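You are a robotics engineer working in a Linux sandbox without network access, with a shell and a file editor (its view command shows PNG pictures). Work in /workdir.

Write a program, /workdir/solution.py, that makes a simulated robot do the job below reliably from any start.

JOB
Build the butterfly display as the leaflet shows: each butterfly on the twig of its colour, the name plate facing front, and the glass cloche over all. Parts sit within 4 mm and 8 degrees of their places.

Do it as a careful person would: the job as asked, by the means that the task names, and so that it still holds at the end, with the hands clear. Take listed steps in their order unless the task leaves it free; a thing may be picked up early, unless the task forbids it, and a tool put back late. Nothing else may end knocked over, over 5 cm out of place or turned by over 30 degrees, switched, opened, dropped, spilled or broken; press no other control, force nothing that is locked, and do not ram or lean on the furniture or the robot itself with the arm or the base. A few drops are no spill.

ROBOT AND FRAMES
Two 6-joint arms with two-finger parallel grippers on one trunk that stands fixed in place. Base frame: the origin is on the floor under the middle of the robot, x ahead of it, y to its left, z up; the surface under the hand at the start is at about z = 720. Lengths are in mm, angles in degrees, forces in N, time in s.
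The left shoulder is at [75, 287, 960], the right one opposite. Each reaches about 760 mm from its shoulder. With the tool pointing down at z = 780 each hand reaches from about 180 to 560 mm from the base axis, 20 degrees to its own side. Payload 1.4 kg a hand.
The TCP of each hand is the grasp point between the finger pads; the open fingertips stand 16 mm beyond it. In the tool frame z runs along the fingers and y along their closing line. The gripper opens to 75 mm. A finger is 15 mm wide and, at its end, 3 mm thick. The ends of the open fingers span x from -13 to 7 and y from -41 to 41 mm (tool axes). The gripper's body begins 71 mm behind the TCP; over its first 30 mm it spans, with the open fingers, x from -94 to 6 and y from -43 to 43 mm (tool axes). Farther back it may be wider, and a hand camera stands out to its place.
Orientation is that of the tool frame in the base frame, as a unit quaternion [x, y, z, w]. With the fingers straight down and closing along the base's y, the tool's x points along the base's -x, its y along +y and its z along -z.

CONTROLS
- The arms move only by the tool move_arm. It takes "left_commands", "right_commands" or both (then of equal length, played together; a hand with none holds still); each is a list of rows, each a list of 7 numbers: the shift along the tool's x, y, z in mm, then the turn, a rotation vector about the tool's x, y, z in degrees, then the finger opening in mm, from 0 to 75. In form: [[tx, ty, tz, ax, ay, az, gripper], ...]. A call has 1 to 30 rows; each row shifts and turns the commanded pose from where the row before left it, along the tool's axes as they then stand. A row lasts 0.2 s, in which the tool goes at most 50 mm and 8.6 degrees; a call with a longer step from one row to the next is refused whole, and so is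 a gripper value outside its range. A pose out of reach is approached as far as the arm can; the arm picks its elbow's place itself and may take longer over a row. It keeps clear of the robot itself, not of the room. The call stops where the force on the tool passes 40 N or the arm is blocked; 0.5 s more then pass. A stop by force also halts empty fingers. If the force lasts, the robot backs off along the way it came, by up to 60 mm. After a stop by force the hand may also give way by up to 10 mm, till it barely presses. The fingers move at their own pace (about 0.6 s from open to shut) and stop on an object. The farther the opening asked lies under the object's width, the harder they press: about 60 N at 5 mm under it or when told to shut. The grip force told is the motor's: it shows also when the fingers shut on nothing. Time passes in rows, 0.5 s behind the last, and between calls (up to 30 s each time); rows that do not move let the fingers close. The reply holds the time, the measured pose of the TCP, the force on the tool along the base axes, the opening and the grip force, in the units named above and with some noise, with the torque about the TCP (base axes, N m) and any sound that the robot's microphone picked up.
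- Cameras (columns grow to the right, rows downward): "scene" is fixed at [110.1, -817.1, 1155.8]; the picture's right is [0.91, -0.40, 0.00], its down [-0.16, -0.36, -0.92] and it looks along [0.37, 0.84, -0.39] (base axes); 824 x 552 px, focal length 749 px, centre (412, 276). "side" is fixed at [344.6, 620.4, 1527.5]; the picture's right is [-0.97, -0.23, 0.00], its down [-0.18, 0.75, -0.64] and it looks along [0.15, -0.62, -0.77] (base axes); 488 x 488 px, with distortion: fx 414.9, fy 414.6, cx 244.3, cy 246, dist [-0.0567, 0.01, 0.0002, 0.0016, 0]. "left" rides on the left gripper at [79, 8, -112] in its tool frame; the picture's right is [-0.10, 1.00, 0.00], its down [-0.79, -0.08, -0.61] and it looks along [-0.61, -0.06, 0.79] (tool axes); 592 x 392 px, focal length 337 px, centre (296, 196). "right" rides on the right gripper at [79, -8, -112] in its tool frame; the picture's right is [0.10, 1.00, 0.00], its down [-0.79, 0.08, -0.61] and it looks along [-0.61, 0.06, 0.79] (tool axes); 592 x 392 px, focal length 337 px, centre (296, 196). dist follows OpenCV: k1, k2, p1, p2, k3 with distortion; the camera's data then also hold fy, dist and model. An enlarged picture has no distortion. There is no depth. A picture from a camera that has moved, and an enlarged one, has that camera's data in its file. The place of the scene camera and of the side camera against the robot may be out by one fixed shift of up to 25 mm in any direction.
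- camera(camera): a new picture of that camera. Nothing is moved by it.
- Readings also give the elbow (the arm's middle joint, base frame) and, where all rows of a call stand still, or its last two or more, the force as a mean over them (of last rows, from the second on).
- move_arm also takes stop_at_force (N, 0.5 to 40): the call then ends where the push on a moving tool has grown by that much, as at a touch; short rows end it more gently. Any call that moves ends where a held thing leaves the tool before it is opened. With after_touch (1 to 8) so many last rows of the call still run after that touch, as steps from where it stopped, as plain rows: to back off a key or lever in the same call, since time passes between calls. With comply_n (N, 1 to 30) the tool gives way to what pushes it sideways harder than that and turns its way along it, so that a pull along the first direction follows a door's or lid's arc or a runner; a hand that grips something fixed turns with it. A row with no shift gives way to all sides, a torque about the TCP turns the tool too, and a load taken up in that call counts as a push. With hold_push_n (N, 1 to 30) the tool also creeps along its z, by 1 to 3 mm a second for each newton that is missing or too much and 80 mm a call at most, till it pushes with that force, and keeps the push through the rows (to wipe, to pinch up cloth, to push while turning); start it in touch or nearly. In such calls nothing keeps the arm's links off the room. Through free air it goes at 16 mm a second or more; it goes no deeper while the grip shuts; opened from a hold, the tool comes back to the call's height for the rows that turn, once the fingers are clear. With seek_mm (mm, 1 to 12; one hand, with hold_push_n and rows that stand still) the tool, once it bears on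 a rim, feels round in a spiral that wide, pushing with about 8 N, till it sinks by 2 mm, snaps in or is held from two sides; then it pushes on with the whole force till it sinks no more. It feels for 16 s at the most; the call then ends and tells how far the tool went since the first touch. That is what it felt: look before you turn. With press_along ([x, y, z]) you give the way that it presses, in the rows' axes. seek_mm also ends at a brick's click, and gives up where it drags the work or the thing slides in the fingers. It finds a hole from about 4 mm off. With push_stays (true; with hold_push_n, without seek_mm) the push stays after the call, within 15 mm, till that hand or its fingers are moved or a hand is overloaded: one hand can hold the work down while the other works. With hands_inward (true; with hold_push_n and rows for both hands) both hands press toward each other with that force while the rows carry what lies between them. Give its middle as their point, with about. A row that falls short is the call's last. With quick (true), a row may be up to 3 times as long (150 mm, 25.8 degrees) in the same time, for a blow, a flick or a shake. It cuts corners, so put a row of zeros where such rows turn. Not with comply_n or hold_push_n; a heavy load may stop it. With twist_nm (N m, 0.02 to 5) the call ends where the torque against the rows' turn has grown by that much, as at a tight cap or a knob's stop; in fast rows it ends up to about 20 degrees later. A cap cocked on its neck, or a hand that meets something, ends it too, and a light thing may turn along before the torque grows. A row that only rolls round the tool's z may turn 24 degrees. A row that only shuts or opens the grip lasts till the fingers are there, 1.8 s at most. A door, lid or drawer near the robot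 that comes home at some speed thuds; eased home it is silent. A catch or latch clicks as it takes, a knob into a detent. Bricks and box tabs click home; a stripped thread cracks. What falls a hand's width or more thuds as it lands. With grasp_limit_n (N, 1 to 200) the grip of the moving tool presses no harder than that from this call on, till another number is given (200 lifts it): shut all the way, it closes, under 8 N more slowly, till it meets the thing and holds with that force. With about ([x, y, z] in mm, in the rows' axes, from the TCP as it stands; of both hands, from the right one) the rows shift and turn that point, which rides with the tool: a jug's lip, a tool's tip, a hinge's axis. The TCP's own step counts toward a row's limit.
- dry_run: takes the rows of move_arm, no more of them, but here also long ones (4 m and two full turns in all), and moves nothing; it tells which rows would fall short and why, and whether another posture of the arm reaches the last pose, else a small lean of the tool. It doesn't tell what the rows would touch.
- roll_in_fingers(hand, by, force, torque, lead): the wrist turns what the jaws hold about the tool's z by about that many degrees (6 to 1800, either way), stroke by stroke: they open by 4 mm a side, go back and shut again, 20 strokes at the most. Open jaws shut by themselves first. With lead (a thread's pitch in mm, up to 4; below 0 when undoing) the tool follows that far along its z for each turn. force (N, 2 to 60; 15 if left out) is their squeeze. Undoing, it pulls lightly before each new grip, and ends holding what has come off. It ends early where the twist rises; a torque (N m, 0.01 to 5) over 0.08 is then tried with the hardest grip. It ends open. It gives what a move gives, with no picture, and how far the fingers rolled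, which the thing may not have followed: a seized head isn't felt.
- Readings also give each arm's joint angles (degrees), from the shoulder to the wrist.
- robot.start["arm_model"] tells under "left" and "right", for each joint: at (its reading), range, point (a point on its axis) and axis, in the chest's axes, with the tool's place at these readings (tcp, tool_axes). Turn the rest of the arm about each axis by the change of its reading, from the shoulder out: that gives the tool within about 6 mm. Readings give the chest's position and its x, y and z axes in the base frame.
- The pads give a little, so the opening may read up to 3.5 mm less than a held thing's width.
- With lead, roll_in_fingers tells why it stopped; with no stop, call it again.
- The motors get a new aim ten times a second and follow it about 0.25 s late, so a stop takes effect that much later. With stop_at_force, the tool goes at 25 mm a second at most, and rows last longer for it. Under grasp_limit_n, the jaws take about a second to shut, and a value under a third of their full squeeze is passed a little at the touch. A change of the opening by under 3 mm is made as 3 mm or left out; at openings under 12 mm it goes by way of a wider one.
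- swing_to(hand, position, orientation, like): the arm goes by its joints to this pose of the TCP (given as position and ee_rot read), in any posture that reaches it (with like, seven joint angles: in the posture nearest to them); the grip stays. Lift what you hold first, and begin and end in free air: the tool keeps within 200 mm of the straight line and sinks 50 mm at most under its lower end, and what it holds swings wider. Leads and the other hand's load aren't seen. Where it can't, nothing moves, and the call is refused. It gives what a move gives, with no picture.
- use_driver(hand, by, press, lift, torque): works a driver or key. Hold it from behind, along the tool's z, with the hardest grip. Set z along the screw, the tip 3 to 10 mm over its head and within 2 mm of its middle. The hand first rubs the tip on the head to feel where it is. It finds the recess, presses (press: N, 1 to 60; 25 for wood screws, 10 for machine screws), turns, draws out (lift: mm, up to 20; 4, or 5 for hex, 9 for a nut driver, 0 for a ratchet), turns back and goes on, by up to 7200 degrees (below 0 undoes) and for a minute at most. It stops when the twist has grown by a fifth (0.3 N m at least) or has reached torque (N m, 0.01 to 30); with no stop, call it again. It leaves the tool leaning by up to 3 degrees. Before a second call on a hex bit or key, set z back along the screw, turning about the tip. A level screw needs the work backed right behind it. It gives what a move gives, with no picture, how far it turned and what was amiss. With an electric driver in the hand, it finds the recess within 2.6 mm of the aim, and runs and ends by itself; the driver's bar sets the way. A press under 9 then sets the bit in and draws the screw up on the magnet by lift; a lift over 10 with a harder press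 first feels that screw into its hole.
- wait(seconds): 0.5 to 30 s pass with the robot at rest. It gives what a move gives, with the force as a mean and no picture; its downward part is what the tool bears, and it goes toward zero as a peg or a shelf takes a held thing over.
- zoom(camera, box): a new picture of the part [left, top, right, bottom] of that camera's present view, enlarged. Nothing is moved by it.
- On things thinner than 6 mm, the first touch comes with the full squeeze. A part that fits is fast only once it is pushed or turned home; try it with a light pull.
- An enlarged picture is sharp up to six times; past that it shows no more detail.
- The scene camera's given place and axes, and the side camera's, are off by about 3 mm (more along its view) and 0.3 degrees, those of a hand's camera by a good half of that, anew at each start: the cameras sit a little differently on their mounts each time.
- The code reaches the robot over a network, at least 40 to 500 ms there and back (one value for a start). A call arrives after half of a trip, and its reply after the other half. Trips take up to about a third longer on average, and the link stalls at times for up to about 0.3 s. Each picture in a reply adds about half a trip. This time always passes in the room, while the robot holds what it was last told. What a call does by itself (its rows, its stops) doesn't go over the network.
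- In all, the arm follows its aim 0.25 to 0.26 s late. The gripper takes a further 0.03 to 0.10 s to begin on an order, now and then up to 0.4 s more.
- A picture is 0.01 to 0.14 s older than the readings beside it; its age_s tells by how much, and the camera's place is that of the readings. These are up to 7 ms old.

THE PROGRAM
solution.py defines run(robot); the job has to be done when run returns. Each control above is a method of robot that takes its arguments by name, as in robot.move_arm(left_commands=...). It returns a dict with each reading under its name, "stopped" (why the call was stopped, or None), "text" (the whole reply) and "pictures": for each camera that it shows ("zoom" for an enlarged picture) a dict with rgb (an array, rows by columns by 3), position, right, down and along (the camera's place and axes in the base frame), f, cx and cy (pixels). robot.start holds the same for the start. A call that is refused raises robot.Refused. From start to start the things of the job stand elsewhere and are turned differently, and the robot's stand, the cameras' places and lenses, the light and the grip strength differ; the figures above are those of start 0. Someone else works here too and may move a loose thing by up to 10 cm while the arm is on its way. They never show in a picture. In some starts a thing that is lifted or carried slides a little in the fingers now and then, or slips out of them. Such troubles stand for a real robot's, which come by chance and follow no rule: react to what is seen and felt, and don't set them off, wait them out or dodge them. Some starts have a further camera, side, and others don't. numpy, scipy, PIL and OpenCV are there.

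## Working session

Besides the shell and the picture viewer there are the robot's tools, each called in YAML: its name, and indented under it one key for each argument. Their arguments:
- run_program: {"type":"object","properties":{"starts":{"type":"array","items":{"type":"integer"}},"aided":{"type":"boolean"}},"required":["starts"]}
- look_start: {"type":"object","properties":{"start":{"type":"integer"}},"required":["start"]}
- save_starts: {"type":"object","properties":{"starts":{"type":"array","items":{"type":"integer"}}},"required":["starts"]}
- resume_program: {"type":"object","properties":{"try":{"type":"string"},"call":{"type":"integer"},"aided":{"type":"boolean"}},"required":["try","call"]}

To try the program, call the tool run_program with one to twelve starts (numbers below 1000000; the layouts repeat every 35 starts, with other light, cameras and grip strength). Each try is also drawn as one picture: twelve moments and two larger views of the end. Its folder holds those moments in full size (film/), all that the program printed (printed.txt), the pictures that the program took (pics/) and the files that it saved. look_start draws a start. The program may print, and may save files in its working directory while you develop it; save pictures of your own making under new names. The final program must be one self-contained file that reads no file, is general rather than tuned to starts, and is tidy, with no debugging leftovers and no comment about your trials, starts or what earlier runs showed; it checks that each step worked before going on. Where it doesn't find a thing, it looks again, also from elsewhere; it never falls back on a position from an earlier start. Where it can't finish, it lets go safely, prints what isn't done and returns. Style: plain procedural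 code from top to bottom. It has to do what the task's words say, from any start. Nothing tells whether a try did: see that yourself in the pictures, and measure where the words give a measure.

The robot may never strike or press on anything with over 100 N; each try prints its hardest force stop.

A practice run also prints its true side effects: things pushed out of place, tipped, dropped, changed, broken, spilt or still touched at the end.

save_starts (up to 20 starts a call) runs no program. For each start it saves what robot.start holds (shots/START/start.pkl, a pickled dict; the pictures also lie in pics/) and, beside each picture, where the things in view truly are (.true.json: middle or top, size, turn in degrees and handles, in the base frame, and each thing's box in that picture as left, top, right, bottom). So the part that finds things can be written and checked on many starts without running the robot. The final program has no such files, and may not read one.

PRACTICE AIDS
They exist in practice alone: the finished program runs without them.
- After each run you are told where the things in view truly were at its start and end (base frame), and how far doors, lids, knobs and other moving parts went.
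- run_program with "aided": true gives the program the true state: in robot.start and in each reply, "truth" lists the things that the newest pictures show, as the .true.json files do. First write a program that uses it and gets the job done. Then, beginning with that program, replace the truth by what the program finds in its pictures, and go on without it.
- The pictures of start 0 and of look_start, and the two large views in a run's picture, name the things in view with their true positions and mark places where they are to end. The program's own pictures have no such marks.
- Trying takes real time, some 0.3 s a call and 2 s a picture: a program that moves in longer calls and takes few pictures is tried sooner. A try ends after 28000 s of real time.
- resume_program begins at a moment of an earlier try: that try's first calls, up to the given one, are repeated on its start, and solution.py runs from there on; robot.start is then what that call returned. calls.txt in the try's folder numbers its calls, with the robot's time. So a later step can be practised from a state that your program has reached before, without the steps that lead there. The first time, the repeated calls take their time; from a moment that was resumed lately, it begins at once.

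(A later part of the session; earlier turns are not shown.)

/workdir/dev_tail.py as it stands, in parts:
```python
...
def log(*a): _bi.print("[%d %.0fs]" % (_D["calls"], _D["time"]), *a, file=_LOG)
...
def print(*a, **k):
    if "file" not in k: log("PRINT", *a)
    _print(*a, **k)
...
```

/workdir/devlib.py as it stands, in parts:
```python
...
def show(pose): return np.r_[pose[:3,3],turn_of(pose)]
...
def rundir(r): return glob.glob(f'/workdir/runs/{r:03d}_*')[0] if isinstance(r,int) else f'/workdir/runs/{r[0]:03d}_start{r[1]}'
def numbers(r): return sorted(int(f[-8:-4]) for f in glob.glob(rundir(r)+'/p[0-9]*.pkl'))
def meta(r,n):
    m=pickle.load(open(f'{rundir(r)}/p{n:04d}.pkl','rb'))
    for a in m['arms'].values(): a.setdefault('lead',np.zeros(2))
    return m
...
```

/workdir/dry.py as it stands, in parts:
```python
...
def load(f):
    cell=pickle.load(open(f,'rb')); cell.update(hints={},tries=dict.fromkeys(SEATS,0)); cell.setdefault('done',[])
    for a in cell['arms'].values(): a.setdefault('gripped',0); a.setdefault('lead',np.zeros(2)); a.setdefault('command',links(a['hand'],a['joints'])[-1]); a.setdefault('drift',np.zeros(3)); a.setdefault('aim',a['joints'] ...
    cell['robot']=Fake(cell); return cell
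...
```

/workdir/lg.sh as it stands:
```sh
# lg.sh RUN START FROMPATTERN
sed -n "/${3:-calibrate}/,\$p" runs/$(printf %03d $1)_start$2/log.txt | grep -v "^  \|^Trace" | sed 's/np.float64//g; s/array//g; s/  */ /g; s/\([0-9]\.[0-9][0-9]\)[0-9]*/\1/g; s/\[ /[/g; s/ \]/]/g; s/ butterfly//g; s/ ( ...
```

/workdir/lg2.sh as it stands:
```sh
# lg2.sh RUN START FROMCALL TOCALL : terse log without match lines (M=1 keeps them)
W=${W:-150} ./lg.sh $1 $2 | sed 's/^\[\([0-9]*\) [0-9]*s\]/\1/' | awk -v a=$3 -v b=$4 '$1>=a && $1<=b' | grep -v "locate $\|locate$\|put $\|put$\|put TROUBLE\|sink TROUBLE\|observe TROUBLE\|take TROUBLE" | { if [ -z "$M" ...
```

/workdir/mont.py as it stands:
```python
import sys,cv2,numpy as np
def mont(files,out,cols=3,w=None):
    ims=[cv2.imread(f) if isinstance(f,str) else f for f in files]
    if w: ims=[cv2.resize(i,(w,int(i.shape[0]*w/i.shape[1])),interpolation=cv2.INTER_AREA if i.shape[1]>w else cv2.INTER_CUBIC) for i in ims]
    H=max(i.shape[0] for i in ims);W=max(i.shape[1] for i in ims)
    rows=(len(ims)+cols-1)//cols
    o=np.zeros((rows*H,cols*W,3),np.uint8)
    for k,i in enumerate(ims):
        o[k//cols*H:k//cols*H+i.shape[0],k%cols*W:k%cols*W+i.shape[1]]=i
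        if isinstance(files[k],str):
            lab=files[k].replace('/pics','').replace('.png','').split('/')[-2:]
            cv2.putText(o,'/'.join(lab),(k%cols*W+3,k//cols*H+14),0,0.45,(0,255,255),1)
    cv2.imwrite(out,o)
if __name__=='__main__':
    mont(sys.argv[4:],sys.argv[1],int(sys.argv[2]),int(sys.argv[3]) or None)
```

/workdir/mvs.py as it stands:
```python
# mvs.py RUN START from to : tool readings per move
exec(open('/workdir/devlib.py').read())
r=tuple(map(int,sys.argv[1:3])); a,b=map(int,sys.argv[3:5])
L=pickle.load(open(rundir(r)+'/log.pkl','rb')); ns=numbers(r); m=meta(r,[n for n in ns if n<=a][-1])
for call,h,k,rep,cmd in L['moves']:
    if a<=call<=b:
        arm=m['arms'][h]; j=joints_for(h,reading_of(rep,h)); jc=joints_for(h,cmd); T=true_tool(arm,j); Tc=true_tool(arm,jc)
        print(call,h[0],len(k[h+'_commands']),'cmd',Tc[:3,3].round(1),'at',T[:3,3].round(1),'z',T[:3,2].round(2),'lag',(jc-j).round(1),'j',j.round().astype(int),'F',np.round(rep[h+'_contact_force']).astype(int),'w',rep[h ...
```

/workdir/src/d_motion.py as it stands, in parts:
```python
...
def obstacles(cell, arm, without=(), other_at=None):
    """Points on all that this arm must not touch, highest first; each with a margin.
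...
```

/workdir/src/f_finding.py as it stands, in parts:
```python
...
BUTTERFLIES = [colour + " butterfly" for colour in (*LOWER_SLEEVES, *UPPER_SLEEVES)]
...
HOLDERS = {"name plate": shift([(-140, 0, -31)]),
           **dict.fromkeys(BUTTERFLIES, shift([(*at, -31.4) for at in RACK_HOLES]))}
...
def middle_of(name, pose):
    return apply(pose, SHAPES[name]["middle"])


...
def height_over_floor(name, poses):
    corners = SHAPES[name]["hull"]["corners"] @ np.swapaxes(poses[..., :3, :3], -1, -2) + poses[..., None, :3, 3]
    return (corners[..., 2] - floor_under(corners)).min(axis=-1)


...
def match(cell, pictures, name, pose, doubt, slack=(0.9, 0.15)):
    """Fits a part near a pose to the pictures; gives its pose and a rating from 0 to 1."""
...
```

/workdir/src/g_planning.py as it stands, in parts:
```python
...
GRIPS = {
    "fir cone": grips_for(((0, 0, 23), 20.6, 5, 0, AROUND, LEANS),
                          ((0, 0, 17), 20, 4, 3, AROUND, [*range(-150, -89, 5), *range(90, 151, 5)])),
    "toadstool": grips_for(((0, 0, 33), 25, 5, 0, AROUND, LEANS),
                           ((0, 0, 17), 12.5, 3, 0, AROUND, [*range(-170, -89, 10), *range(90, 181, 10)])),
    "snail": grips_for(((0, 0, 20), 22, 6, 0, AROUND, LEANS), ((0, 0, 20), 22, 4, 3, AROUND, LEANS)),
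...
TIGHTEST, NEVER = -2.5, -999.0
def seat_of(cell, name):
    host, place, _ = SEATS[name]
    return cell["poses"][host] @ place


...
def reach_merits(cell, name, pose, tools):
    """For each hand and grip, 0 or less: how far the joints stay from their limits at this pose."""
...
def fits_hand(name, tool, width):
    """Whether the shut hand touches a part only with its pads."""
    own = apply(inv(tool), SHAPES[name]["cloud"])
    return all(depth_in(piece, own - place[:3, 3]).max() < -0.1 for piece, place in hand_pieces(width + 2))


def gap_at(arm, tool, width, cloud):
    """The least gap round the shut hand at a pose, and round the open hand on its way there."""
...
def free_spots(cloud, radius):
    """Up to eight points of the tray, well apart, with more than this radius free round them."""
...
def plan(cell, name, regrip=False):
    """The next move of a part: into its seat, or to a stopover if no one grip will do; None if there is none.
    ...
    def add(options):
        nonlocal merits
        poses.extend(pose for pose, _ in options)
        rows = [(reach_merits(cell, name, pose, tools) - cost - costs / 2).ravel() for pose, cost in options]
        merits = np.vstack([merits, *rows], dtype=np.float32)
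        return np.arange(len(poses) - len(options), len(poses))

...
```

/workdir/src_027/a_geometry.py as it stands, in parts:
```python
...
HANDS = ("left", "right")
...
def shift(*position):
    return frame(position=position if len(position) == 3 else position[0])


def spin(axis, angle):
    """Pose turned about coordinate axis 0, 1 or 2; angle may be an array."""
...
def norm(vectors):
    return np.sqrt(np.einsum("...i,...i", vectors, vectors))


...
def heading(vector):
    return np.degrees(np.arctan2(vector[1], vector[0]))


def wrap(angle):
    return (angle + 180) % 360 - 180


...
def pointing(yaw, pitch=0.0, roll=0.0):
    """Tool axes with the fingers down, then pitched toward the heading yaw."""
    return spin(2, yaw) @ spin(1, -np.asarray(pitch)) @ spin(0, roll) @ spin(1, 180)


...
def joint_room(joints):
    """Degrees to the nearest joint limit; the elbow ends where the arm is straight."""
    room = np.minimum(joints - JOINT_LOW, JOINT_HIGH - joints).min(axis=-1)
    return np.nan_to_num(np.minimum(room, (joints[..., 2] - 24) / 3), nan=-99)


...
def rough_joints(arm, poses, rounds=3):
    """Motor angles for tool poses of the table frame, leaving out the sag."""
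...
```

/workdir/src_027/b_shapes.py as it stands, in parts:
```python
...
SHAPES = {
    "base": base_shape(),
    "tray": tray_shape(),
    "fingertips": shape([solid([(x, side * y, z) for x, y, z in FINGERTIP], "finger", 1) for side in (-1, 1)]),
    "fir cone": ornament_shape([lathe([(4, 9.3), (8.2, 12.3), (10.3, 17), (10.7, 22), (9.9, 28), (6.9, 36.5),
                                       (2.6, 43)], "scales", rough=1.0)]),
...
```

```bash
cd /workdir && export OMP_NUM_THREADS=1; M=1 W=200 ./lg2.sh 32 51 439 572 | cut -c1-130 | head -50; python3 - <<'E'
exec(open('/workdir/devlib.py').read())
for r,n in (((32,51),500),((32,51),900),((32,55),500),((32,54),700)):
    m=meta(r,[k for k in numbers(r) if k<=n][-1]); print(r,n,{k.split()[0]:v[:3,3].round().astype(int).tolist() for k,v in m['poses'].items()})
E
python3 mvs.py 32 55 548 556 | cut -c1-190;  python3 mvs.py 32 51 928 934 | cut -c1-190
```

```text
439 DROP green phase 1 [55. -142. -17.]
441 PRINT green: it is not in the fingers
441 ===== green
447 guesses green [0.51 0.41 0.34 0.21 0.21 0.19 0.18 0.17 0.17 0.17 0.13 0.12 0.12 0.11 0.1] (([-95., -232., -4.]), 'tilt 2')
451 match #139 [449, 451] green [-94.4 -230.5 -31.7 0.3 -5.4 -0.4] d[1.2 2.7 0.8 2. -6. -2.8] r0.12 s0.81
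451 guesses green [0.49 0.45 0.25 0.21 0.18 0.17 0.17 0.15 0.14 0.12 0.04] (([55., -290., -3.]), 'tilt 4')
455 match #140 [453, 455] green [-21.2 -335.7 -31.3 0.1 0.5 2.4] d[-3.3 3.6 1.5 4.5 7.2 -13.1] r0.13 s0.71
455 guesses green [0.49 0.23 0.18 0.15 0.15 0.14 0.14 0.14 0.11 0.1 0.04] (([-8., -328., 11.]), 'tilt 158')
461 guesses green [0.54 0.38 0.35 0.32 0.29 0.19 0.16 0.15 0.13 0.13 0.12 0.11] (([-97., -230., -2.]), 'tilt 7')
465 match #141 [463, 465] green [-95.3 -230.5 -31.1 0. -5.3 -0.1] d[0.2 1.9 -0.8 5.8 -1.4 1.3] r0.12 s0.81
465 guesses green [0.32 0.21 0.19 0.19 0.16 0.16 0.16 0.15 0.13 0.12 0.02] (([-20., -337., 1.]), 'tilt 3')
469 match #142 [467, 469] green [-96.2 -617.3 13.1 -114.7 -46.3 64.9] d[0.1 4.1 1.5 -0.3 -2.2 -1.2] r0.08 s0.11
469 guesses green [0.29 0.23 0.2 0.19 0.18] (([-49., -623., 4.]), 'tilt 142')
475 guesses green [0.56 0.52 0.5 0.49 0.47 0.42 0.41 0.4 0.39 0.33 0.26 0.19 0.01] (([50., -45., 54.]), 'tilt 17')
479 match #143 [477, 479] green [59.5 -47.1 26.8 19. -18.3 -106.9] d[2.4 1. 0.2 5.3 -7.5 -3.3] r0.13 s0.16
479 guesses green [0.48 0.47 0.45 0.39 0.31 0.27 0.26 0.25 0.25 0.25 0.23 0.07] (([205., -204., -35.]), 'tilt 65')
483 match #144 [481, 483] green [-20.1 -59.4 78.1 -31.5 -33.8 -68.2] d[-7.1 -6. 2.6 -6.8 3.5 -3.3] r0.30 s0.30
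483 guesses green [0.5 0.4 0.39 0.33 0.32 0.29 0.28 0.28 0.28 0.26 0.15] (([-11., -87., 20.]), 'tilt 92')
489 guesses green [0.49 0.39 0.3 0.23 0.22 0.17 0.17 0.15 0.14 0.14 0.13 0.1 0.1 0.09] (([-56., -80., 54.]), 'tilt 117')
493 match #145 [491, 493] green [-81.3 -95.5 61.8 -115.9 52.1 -57.9] d[-0.1 -18.8 -5.4 13.9 1.8 16.6] r0.34 s0.23
493 guesses green [0.25 0.23 0.22 0.2 0.05 0.] (([-84., 201., -22.]), 'tilt 31')
497 match #146 [495, 497] green [-67.4 -79.9 45. -4.8 0.3 -167.5] d[-1.5 -0.4 -0.4 -0.4 2.5 -1.1] r0.11 s0.19
497 guesses green [0.38 0.35 0.32 0.31 0.31 0.29 0.29 0.28 0.25 0.19] (([-186., 89., -0.]), 'tilt 63')
503 guesses green [0.36 0.3 0.29 0.19 0.17 0.14 0.] (([-84., 166., -0.]), 'tilt 133')
509 guesses green [0.53 0.45 0.35 0.25 0.24 0.22 0.21 0.21 0.19 0.17 0.16 0.14 0.13 0.11 0.1] (([-98., -230., -3.]), 'tilt 7')
513 match #147 [511, 513] green [-95.7 -230.7 -31.7 0. -4.7 0.] d[-0.7 -0.5 0. -1. 2.2 4.2] r0.12 s0.84
513 guesses green [0.38 0.36 0.33 0.27 0.26 0.25 0.19 0.18 0.17 0.15 0.13 0.12] (([-96., -382., -4.]), 'tilt 6')
517 match #148 [515, 517] green [-96.2 -380.3 -30.8 3.4 2.5 -0.6] d[-0.4 -0.6 0.6 2.7 3.1 5.3] r0.20 s0.78
517 guesses green [0.31 0.22 0.22 0.19 0.18 0.15 0.15 0.15 0.14 0.13 0.12 0.04 0.03] (([-59., -416., 5.]), 'tilt 123')
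523 guesses green [0.49 0.29 0.24 0.22 0.03 0. 0. 0.] (([-98., -231., -4.]), 'tilt 9')
527 match #149 [525, 527] green [-96.1 -229.9 -31.6 4.5 -0.4 2.3] d[-2.2 -0.4 0.5 1. 7.6 -3.3] r0.14 s0.71
527 guesses green [0.29 0.23 0.21 0.19 0.19 0.16 0.13 0.12 0.12 0.] (([-30., -139., -25.]), 'tilt 57')
533 guesses green [0.31 0.28 0.24 0.21 0.13 0.11 0.09 0.09 0.08] (([-125., -376., 12.]), 'tilt 153')
539 guesses green [0.46 0.45 0.45 0.37 0.36 0.24 0.21 0.19 0.18 0.18] (([-96., -232., -5.]), 'tilt 5')
543 match #150 [541, 543] green [-95.5 -229.6 -31.5 3.9 0.7 3.6] d[-0.8 0. 1.7 -0.1 4.7 -5.1] r0.18 s0.86
543 guesses green [0.35 0.26 0.25 0.24 0.22 0.2 0.17 0.13 0.1] (([57., -214., -4.]), 'tilt 1')
547 match #151 [545, 547] green [-19.5 -184.8 -31.9 0.6 -1.9 15.8] d[0.2 -5.4 -0.7 -8.7 3.6 -6.5] r0.13 s0.59
547 guesses green [0.46 0.22 0.17 0.16 0.14 0.04 0.04] (([55., -291., -4.]), 'tilt 1')
553 guesses green [0.34 0.29 0.29 0.27 0.13] (([-88., 205., -7.]), 'tilt 48')
559 guesses green [0.22 0.22 0.21 0.19 0.12] (([-168., 228., -21.]), 'tilt 33')
565 guesses green [0.22 0.22 0.21 0.2 0.17] (([-107., 441., 4.]), 'tilt 17')
571 guesses green [0.23 0.21 0.12 0.1 0.09] (([-103., 408., -17.]), 'tilt 31')
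571 locate TROUBLE it was not found
571 PRINT green: it was not found
571 ===== green
(32, 51) 500 {'base': [0, 0, 0], 'tray': [0, 0, 0], 'cloche': [45, 363, -36], 'upper': [75, 181, -33], 'orange': [55, -291, -33], 'purple': [-20, -185, -33], 'teal': [-21, -336, -32], 'pink': [-96, -231, -32], 'red': [55, -215, -32], 'yellow': [-95, -381, -32], 'fir': [-32, -43, -9], 'snail': [-35, 0, -8], 'toadstool': [-35, 43, -9], 'name': [-60, 0, -9], 'lower': [4, 0, -13], 'blue': [5, 52, 21], 'white': [45, 24, 22]}
(32, 51) 900 {'base': [0, 0, 0], 'tray': [0, 0, 0], 'cloche': [45, 363, -36], 'upper': [75, 181, -33], 'purple': [-20, -185, -33], 'teal': [-21, -336, -32], 'pink': [-96, -231, -32], 'red': [55, -215, -32], 'yellow': [-95, -381, -32], 'fir': [-32, -43, -9], 'snail': [-35, 0, -8], 'toadstool': [-35, 43, -9], 'name': [-60, 0, -9], 'lower': [4, 0, -13], 'blue': [5, 52, 21], 'white': [45, 24, 22]}
(32, 55) 500 {'base': [0, 0, 0], 'tray': [0, 0, 0], 'cloche': [58, 350, -36], 'upper': [123, 174, -38], 'green': [55, -140, -33], 'orange': [54, -291, -32], 'purple': [-20, -185, -33], 'teal': [-21, -336, -32], 'pink': [-96, -231, -32], 'red': [54, -216, -33], 'yellow': [-95, -381, -32], 'fir': [-31, -43, -9], 'snail': [-34, 0, -8], 'toadstool': [-36, 42, -9], 'name': [-59, 1, -9], 'lower': [4, 0, -13], 'blue': [5, 51, 22]}
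(32, 54) 700 {'base': [0, 0, 0], 'tray': [0, 0, 0], 'cloche': [57, 352, -35], 'upper': [76, 181, -32], 'orange': [56, -291, -31], 'purple': [-21, -185, -31], 'teal': [-19, -336, -32], 'pink': [-95, -230, -31], 'red': [56, -215, -32], 'yellow': [-94, -381, -31], 'fir': [-32, -43, -8], 'snail': [-34, 0, -8], 'toadstool': [-36, 43, -9], 'name': [-59, 0, -9], 'lower': [4, 0, -13], 'blue': [5, 52, 22], 'white': [-52, -234, -29]}
548 l 7 cmd [-52.  401.1 218.2] at [-52.6 399.7 217.1] z [ 0.18 -0.13 -0.97] lag [ 0.4 -0.1 -0.1  0.  -0.5  0.6] j [ 0 18 82 70 -7 34] F [7 0 2] w 35.3 
550 l 10 cmd [-152.6  284.2  159.8] at [-153.5  284.3  160.2] z [ 0.54  0.12 -0.83] lag [ 0.1  0.   0.2 -0.4  0.  -0. ] j [-31 -11 130  37  22 -39] F [-1  2  0] w 35.3 
552 l 7 cmd [-92.7 172.7 156.3] at [-94.2 174.1 156.2] z [ 0.36  0.42 -0.83] lag [-0.1  0.5 -0.7  0.3  0.3 -0.3] j [-43  28  83  71  33 -92] F [-1  2  0] w 35.3 
554 r 6 cmd [  16.7 -137.    57.6] at [ -36.4 -172.5   57.1] z [ 0.36 -0.13 -0.92] lag [  1.4   2.7  -0.9 -14.2   5.7   1.4] j [  8  26 111  25  -9   3] F [-8 -4  8] w 1.7 
555 r 8 cmd [ -48.4 -181.5   61. ] at [ -42.6 -177.5   63.5] z [ 0.39 -0.13 -0.91] lag [-0.3  0.2  0.   1.3 -0.6  0. ] j [  6  23 114  23  -8   6] F [3 1 1] w 1.4 
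556 r 7 cmd [-183.8 -274.7  167.6] at [-183.9 -274.1  166.5] z [ 0.2  -0.1  -0.97] lag [-0.3 -0.6  0.3 -0.4  0.4 -0.4] j [-17  -5 120  55   0   4] F [ 0  0 -1] w 1.4 
928 r 30 cmd [ -10.1 -231.9   53. ] at [ -15.7 -238.6   52.2] z [ 0.05 -0.12 -0.99] lag [  0.7  -0.6   1.   -0.8  -0.4 -10.3] j [  11   35   99   46  -10 -100] F [ 3  0 -1] w 1.1 
929 r 2 cmd [ -10.1 -231.9   53. ] at [  -9.3 -230.9   51.7] z [ 0.06 -0.12 -0.99] lag [-0.1 -0.6  0.7 -0.5 -0.1 -0.3] j [  12   35   99   46  -10 -110] F [-4  0  1] w 1.1 
931 r 5 cmd [   0.6 -251.7   44.8] at [   2.  -249.6   46.8] z [-0.03  0.07 -1.  ] lag [-0.3  0.2  0.2 -0.1  0.2  0. ] j [   5   41   87   55    1 -105] F [-2  0  0] w 1.1 
933 r 30 cmd [   2.8 -254.4   44.8] at [ -24.5 -262.5   48.2] z [-0.03  0.04 -1.  ] lag [ -7.7   0.2   0.   -0.1  -6.6 169.3] j [  3  42  86  55   0 -67] F [0 0 1] w 0.0 stopped in row 7 (ri
934 r 7 cmd [ -17.1 -348.5  169.4] at [ -17.7 -348.2  166.3] z [ 0.18  0.14 -0.97] lag [-0.1 -0.2 -0.4  0.2  0.1  0.1] j [-13  33  73  68   8 -50] F [-6  2 -3] w 0.0 
```

```bash
cd /workdir && export OMP_NUM_THREADS=1; cat > nogrip.py <<'E'
exec(open('/workdir/devlib.py').read())
import re
cases=[]
for s in (44,51,52,54,55,58):
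    seen=set()
    for l in open(f'/workdir/runs/032_start{s}/log.txt'):
        m=re.match(r'\[(\d+) .*PRINT (.*): no grip',l)
        if m and os.path.exists(f'/workdir/runs/032_start{s}/cp{int(m[1]):04d}.pkl'):
            cell=pickle.load(open(f'/workdir/runs/032_start{s}/cp{int(m[1]):04d}.pkl','rb')); key=(m[2],*(middle_of(m[2],cell['poses'][m[2]])[:2]/30).round())
            if key not in seen: seen.add(key); cases.append((s,int(m[1]),m[2],cell))
def gt(T):
    y = heading(T[:, 1]) - 90; d = spin(2, -y) @ T
    return "y%.0f p%.0f" % (wrap(y), np.degrees(np.arctan2(d[0, 2], -d[2, 2])))
if __name__=='__main__':
  for s,n,name,cell in cases:
    cell['tries'][name]=1
    now=cell['poses'][name]; h=height_over_floor(name,now); now=shift(0,0,max(-h,0))@now; G=GRIPS[name]; cloud=obstacles(cell,cell['arms']['left'],[name])
    M=reach_merits(cell,name,now,G['tools']); ok=[(a,g) for a,g in zip(*np.nonzero(M>NEVER/2)) if fits_hand(name,G['tools'][g],G['widths'][g])]
    gaps=np.array([gap_at(cell['arms'][HANDS[a]],now@G['tools'][g],G['widths'][g],cloud) for a,g in ok])
    t=time.time(); mv=plan(cell,name)
    print(s,n,name,middle_of(name,now).round(),'h %.1f'%h,'z',now[:3,2].round(2),'x_z %.2f'%now[2,0],'reach',(M>NEVER/2).sum(),'fit',len(ok),'gap',(gaps>TIGHTEST).sum(),'max %.1f'%gaps.max(initial=-99),mv and (round(mv['merit']),mv['hand'],gt(mv['tool']),show(mv['end']).round()),'%.0fs'%(time.time()-t))
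E
python3 nogrip.py; sed -n '/^def hand_pieces/,/^def /p;/^def arm_pieces/,/^$/p' src/b_shapes.py; grep -n "def butterfly" -A16 src/b_shapes.py
```

```text
44 122 fir cone [-20. 177. -25.] h 0.5 z [ 0.39 -0.92  0.01] x_z -0.97 reach 345 fit 345 gap 0 max -2.5 None 3s
51 943 orange butterfly [ -60. -241.  -31.] h -4.7 z [ 0.1  -0.99 -0.13] x_z -0.99 reach 276 fit 225 gap 78 max 3.0 None 7s
51 953 green butterfly [   3. -273.  -28.] h -2.9 z [-0.26 -0.95  0.18] x_z -0.85 reach 85 fit 48 gap 8 max -0.4 None 28s
52 382 white butterfly [  53. -116.  -14.] h -1.8 z [ 0.1  -0.62  0.78] x_z -0.36 reach 198 fit 49 gap 0 max -2.6 None 0s
54 524 white butterfly [ -57. -206.  -31.] h -2.0 z [-0.16  0.98 -0.11] x_z -0.99 reach 297 fit 242 gap 64 max 1.7 None 10s
54 787 green butterfly [ -59. -106.   33.] h 61.1 z [-0.3  -0.93 -0.2 ] x_z 0.96 reach 276 fit 240 gap 210 max 6.0 None 1s
55 753 green butterfly [  99. -121.  -32.] h -2.9 z [ 0.41 -0.9  -0.14] x_z -0.99 reach 120 fit 111 gap 56 max 5.9 None 7s
55 1025 white butterfly [ 76. 107.  -5.] h 9.1 z [ 0.54 -0.69 -0.47] x_z 0.70 reach 230 fit 230 gap 20 max 5.3 None 9s
58 678 orange butterfly [-132.   27.  -24.] h -0.4 z [ 0.89  0.18 -0.43] x_z -0.90 reach 203 fit 194 gap 134 max 3.9 None 4s
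def hand_pieces(opening):
    """The gripper's pieces, each with its place in the tool's frame."""
    fingers = [(piece, shift(0, side * opening / 2, 0)) for side in FINGERS for piece in FINGERS[side]]
    return fingers + [(piece, np.eye(4)) for piece in PALM]


HAND_CORNERS = np.concatenate([apply(place, piece["corners"]) for piece, place in hand_pieces(30)])


def arm_pieces(arm, joints, opening):
def arm_pieces(arm, joints, opening):
    """The pieces of a whole arm, each with its place in the table frame."""
    frames = links(arm["hand"], joints + arm["offsets"])
    tool = true_tool(arm, joints)
    return ([(piece, tool @ place) for piece, place in hand_pieces(opening)]
            + [(piece, arm["mount"] @ frames[link]) for link, piece in ARM_PIECES.items()])

120:def butterfly_shape(colour):
121-    fore = [(1, 39.4), (1, 41.5), (12.1, 57.2), (15.5, 56.7), (18.7, 55), (21, 52.2), (22.2, 48.5),
122-            (21.8, 45), (20.3, 41.8), (17.8, 39.3)]
123-    hind = [(1, 41), (2.6, 28.5), (6.5, 27.4), (10.3, 28.3), (13.3, 30.5), (15.2, 33.7), (15.4, 37),
124-            (14.3, 41)]
125-    patch = [(2, 36), (4, 30.5), (9, 31), (16.5, 43), (17, 49), (11, 52.5), (2, 41.5)]
126-    pieces = [lathe([(6, 12), (6, 21.5), (2.7, 25.5)], "brown"),
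127-              lathe([(1.3, 0), (2, 3), (2, 12.5)], "pin", sides=12, spacing=1),
128-              lathe([(0.9, 25), (1.7, 43), (1.1, 48.3)], "black", sides=8, rough=0.2)]
129-    for side in (-1, 1):
130-        for corners, half, shade, rough in ((fore, 0.35, "wing", 0.4), (hind, 0.2, "wing", 0.4),
131-                                            (patch, 0.4, colour, np.inf)):
132-            corners = [(x, side * y, z) for y, z in corners for x in (-half, half)]
133-            pieces.append(solid(corners, shade, rough=rough))
134-    return shape(pieces)
135-
136-
```

```bash
cd /workdir && export OMP_NUM_THREADS=1; cat > /tmp/t.py <<'E'
__name__='x'
exec(open('/workdir/nogrip.py').read())
import collections
G=GRIPS['red butterfly']; d=collections.defaultdict(list)
for T,w in zip(G['tools'],G['widths']):
    y,p=gt(T).split()
    if y in('y0','y-0','y12','y90') and fits_hand('red butterfly',T,w): d[y,round((T@[0,0,16,1])[2]+0,0)*0].append(int(p[1:]))
for k,v in d.items(): print(k,sorted(collections.Counter(x for x in v if x>=0).items()))
_gap=gap_at; C=collections.Counter()
def gap_at(arm,tool,w,cloud):
    g=_gap(arm,tool,w,cloud); C[tuple(((tool@[0,0,15,1])[:3]/25).round().astype(int)*25),g>TIGHTEST]+=1; return g
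for s,n,name,cell in (cases[1],cases[6],cases[8]):
    C.clear(); cell['tries'][name]=1; print(s,plan(cell,name) is not None,[(list(map(int,k[0])),bool(k[1]),v) for k,v in C.most_common(8)])
    print(np.array(free_spots(obstacles(cell,cell['arms']['left'],[name]),SHAPES[name]['radius']+3))[:,:2].round().tolist())
E
python3 /tmp/t.py
```

```text
('y90', np.float64(0.0)) [(0, 3), (5, 3), (10, 3), (15, 3), (20, 3), (25, 3), (30, 3), (35, 3), (40, 3), (45, 3), (50, 3), (55, 3), (60, 3), (65, 3), (70, 3), (75, 3), (80, 3), (85, 3), (90, 3), (95, 3), (100, 3), (105, 3), (110, 3), (115, 3), (120, 3), (125, 3), (130, 3)]
('y0', np.float64(0.0)) [(75, 1), (80, 2), (85, 3), (90, 3), (95, 3), (100, 3), (105, 3), (110, 3), (115, 3), (120, 3), (125, 3), (130, 3)]
('y12', np.float64(0.0)) [(85, 1), (90, 2), (95, 3), (100, 3), (105, 3), (110, 3), (115, 3), (120, 3), (125, 3), (130, 3)]
51 False [([-50, -225, -25], False, 143), ([-150, -125, -25], True, 106), ([-50, -225, -25], True, 77), ([-150, -125, -25], False, 77), ([-150, 125, -25], True, 45), ([-150, 125, -25], False, 42), ([0, -50, 50], False, 38), ([25, -425, -25], False, 30)]
[[120.0, -420.0], [-150.0, -125.0], [49.0, 361.0], [-150.0, 111.0], [21.0, -420.0], [-8.0, 184.0], [120.0, -111.0], [120.0, -317.0]]
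55 False [([-150, -125, -25], True, 92), ([-150, 125, -25], False, 89), ([-150, 100, -25], False, 79), ([-150, -125, -25], False, 73), ([100, -100, -25], False, 55), ([-150, 100, -25], True, 51), ([100, -100, -25], True, 49), ([-150, 125, -25], True, 47)]
[[120.0, -420.0], [-150.0, -125.0], [-150.0, 111.0], [21.0, -420.0], [-8.0, 169.0], [120.0, -111.0], [120.0, -317.0], [120.0, -214.0]]
58 False [([-150, 25, -25], True, 130), ([75, 350, -25], False, 91), ([-150, 25, -25], False, 50), ([-150, 100, -25], True, 37), ([-150, -125, -25], True, 30), ([75, 325, -25], False, 27), ([0, -50, 50], False, 23), ([-150, -125, -25], False, 13)]
[[120.0, -420.0], [-150.0, -125.0], [-150.0, 111.0], [63.0, 346.0], [21.0, -420.0], [120.0, 111.0], [120.0, -111.0], [120.0, -317.0]]
```

```bash
cd /workdir && export OMP_NUM_THREADS=1; cat > /tmp/t.py <<'E'
exec(open('/workdir/devlib.py').read())
import re
def tool(h,p,z=18,b=1): return shift(0,0,z)@pointing(h,p)@shift(0,0,b-16)
P=[-35,-45,-55,-65,-80,-95,75,85,95]
print([ (p,[fits_hand('red butterfly',tool(0,p,z,b),12) for z,b in ((17,2),(18,0),(16,0),(15,1))]) for p in (-25,-30,-35,-40,-45,-50,60,65,70)])
for r in ((32,51),(32,52),(26,53)):
    n=[int(l[1:].split()[0]) for l in open(rundir(r)+'/log.txt') if '===== blue' in l][0]
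    cell=pickle.load(open(rundir(r)+f'/cp{n:04d}.pkl','rb'))
    print(r,P)
    for name in [c+' butterfly' for c in 'blue white green orange'.split()]+['upper branch']+[c+' butterfly' for c in 'pink yellow purple teal red'.split()]:
        if name in BUTTERFLIES:
            cloud=obstacles(cell,cell['arms']['left'],[name]); own=cell['poses'][name]
            others=np.array([p[:2,3] for k,p in cell['poses'].items() if k!=name])
            holes=[h for h in HOLDERS[name] if norm(others-h[:2,3]).min()>40]
            def best(poses,p,hands=HANDS):
                out=-9
                for hd in hands:
                    arm=cell['arms'][hd]; T=np.array([q@tool(0,p) for q in poses])
                    room=joint_room(rough_joints(arm,np.array([T,T@shift(0,0,-45),shift(0,0,35)@T]))).min(0)
                    for t in T[room>1]:
                        out=max(out,gap_at(arm,t,12,cloud))
                        if out>2: return out
                return out
            print('%-7s'%name.split()[0],'rack',[round(best([h@spin(2,y) for h in holes for y in range(0,360,15)],p)) for p in P],'seat',[round(best([seat_of(cell,name)@spin(2,y) for y in (0,180)],p)) for p in P])
            if name=='blue butterfly':
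                for spot in free_spots(cloud,36):
                    poses=[shift(spot)@spin(2,y)@spin(1,t)@shift(-SHAPES[name]['middle']) for y in range(0,360,20) for t in (98,-98)]
                    poses=[shift(0,0,-height_over_floor(name,q))@q for q in poses]
                    print('   spot',spot[:2].round(),[round(best(poses,p,['right'])) for p in P])
        cell['poses'][name]=seat_of(cell,name)
E
python3 /tmp/t.py
```

```text
[(-25, [False, False, False, False]), (-30, [False, False, False, True]), (-35, [True, False, True, True]), (-40, [True, True, True, True]), (-45, [True, True, True, True]), (-50, [True, True, True, True]), (60, [False, False, False, False]), (65, [False, False, False, False]), (70, [False, False, True, True])]
(32, 51) [-35, -45, -55, -65, -80, -95, 75, 85, 95]
blue    rack [0, -3, -9, -9, -9, -9, -3, -8, -5] seat [-9, -9, -9, -9, -9, -9, -5, -9, -9]
   spot [ 120. -420.] [-9, -1, 1, 2, -9, -9, 3, 4, -9]
   spot [-150. -125.] [-9, -1, 1, 2, 3, 5, 2, 4, 5]
   spot [ 49. 361.] [-9, -9, -9, -9, -9, -9, -9, -9, -9]
   spot [-150.  111.] [-9, -9, 1, 2, 3, 5, 3, 4, 5]
   spot [  21. -420.] [-5, -1, 1, 2, 3, 5, 3, 3, 5]
   spot [ -8. 184.] [-9, -9, 1, 2, -9, -9, -9, -9, -9]
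   spot [ 120. -111.] [-4, -3, 1, 2, -9, -9, 2, -9, -9]
   spot [ 120. -317.] [-8, -4, 1, 2, 3, -9, 3, 4, -9]
white   rack [2, -3, -9, -9, -9, -9, -3, -8, -3] seat [-9, -9, -9, -9, -9, -9, -7, -7, -9]
green   rack [2, -3, -9, -9, -9, -9, -3, -3, -3] seat [-9, -9, -9, -9, -9, -9, -8, -8, -9]
orange  rack [2, 2, -9, -9, -9, -9, -3, -3, -3] seat [-9, -9, -9, -9, -9, -9, -6, -9, -9]
pink    rack [2, 2, -9, -9, -9, -9, -3, -3, -3] seat [-9, -9, -9, -9, -9, -9, 0, -6, -9]
yellow  rack [2, 2, -6, -9, -9, -9, -3, -3, -3] seat [-9, -9, -9, -9, -9, -9, 0, -9, -9]
purple  rack [2, 2, -6, -9, -9, -9, -3, -3, -3] seat [-9, -9, -9, -9, -9, -9, -7, -7, -9]
teal    rack [2, 2, -6, -9, -9, -9, -3, -3, -3] seat [-9, -9, -9, -9, -9, -9, -6, -1, -9]
red     rack [2, 2, -6, -9, -9, -9, -3, -3, -3] seat [-9, -9, -9, -9, -9, -9, 1, -9, -9]
(32, 52) [-35, -45, -55, -65, -80, -95, 75, 85, 95]
blue    rack [0, -3, -9, -9, -9, -9, -3, -8, -5] seat [-9, -9, -9, -9, -9, -9, -5, -9, -9]
   spot [ 120. -420.] [-9, -1, 1, 2, -9, -9, -9, -9, -9]
   spot [-150. -125.] [-9, -1, 1, 2, 3, 5, 2, 4, 5]
   spot [ 63. 346.] [-9, -9, -9, -9, -9, -9, -9, -9, -9]
   spot [-150.  111.] [-9, -1, 1, 2, 3, 5, 3, 4, 5]
   spot [  21. -420.] [-6, -1, 1, 2, 3, 5, 3, 3, 5]
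   spot [ -8. 169.] [-9, -9, 1, -9, -9, -9, -9, -9, -9]
   spot [ 120. -111.] [-4, -3, -6, 2, -9, -9, -9, -9, -9]
   spot [ 120. -317.] [-8, -4, 1, 2, -9, -9, 3, -9, -9]
white   rack [2, 2, -9, -9, -9, -9, -3, -8, -3] seat [-9, -9, -9, -9, -9, -9, -7, -7, -9]
green   rack [2, 2, -9, -9, -9, -9, -3, -3, -3] seat [-9, -9, -9, -9, -9, -9, -8, -8, -9]
orange  rack [2, 2, -9, -9, -9, -9, -3, -3, -3] seat [-9, -9, -9, -9, -9, -9, -6, -9, -9]
pink    rack [2, 2, -9, -9, -9, -9, -3, -3, -3] seat [-9, -9, -9, -9, -9, -9, 0, 0, -9]
yellow  rack [2, 2, -6, -9, -9, -9, -3, -3, -3] seat [-9, -9, -9, -9, -9, -9, 0, 0, -9]
purple  rack [2, 2, -6, -9, -9, -9, -3, -3, -3] seat [-9, -9, -9, -9, -9, -9, -7, -7, -9]
teal    rack [2, 2, -6, -9, -9, -9, -3, -3, -3] seat [-9, -9, -9, -9, -9, -9, -6, -1, -9]
red     rack [2, 2, -6, -9, -9, -9, -3, -3, -3] seat [-9, -9, -9, -9, -9, -9, 1, -3, -9]
(26, 53) [-35, -45, -55, -65, -80, -95, 75, 85, 95]
blue    rack [0, -3, -9, -9, -9, -9, -9, -9, -9] seat [-9, -9, -9, -9, -9, -9, -6, -9, -9]
   spot [ 120. -420.] [-9, -1, 1, -9, -9, -9, -9, -9, -9]
   spot [-150. -125.] [-9, -1, 1, 2, 3, 5, 2, 4, 5]
   spot [-150.  111.] [-9, -1, 1, 2, 3, 5, 3, 4, 5]
   spot [  21. -420.] [-7, -1, 1, 2, 3, -9, 3, 4, -9]
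   spot [ -8. 169.] [-9, -9, 1, -9, -9, -9, -9, -9, -9]
   spot [120. 111.] [-9, -9, -9, -9, -9, -9, -9, -9, -9]
   spot [ 120. -111.] [-3, -3, -6, -9, -9, -9, -9, -9, -9]
   spot [ 120. -317.] [-8, -3, 0, -9, -9, -9, -9, -9, -9]
white   rack [2, 2, -9, -9, -9, -9, -9, -9, -9] seat [-9, -9, -9, -9, -9, -9, -7, -7, -7]
green   rack [2, 2, -9, -9, -9, -9, -9, -3, -9] seat [-9, -9, -9, -9, -9, -9, -8, -8, -8]
orange  rack [2, 2, -9, -9, -9, -9, -3, -3, -9] seat [-9, -9, -9, -9, -9, -9, -6, -9, -4]
pink    rack [2, 2, -9, -9, -9, -9, -3, -3, -9] seat [-9, -9, -9, -9, -9, -9, 0, 0, -4]
yellow  rack [3, 2, -6, -9, -9, -9, -3, -3, -9] seat [-9, -9, -9, -9, -9, -9, 0, 0, -9]
purple  rack [2, 2, -6, -9, -9, -9, -3, -3, -5] seat [-9, -9, -9, -9, -9, -9, -7, -7, -6]
teal    rack [2, 2, -6, -9, -9, -9, -9, -3, -5] seat [-9, -9, -9, -9, -9, -9, -6, -1, -9]
red     rack [2, 2, -6, -9, -9, -9, -9, -3, -5] seat [-9, -9, -9, -9, -9, -9, 1, 1, 0]
```

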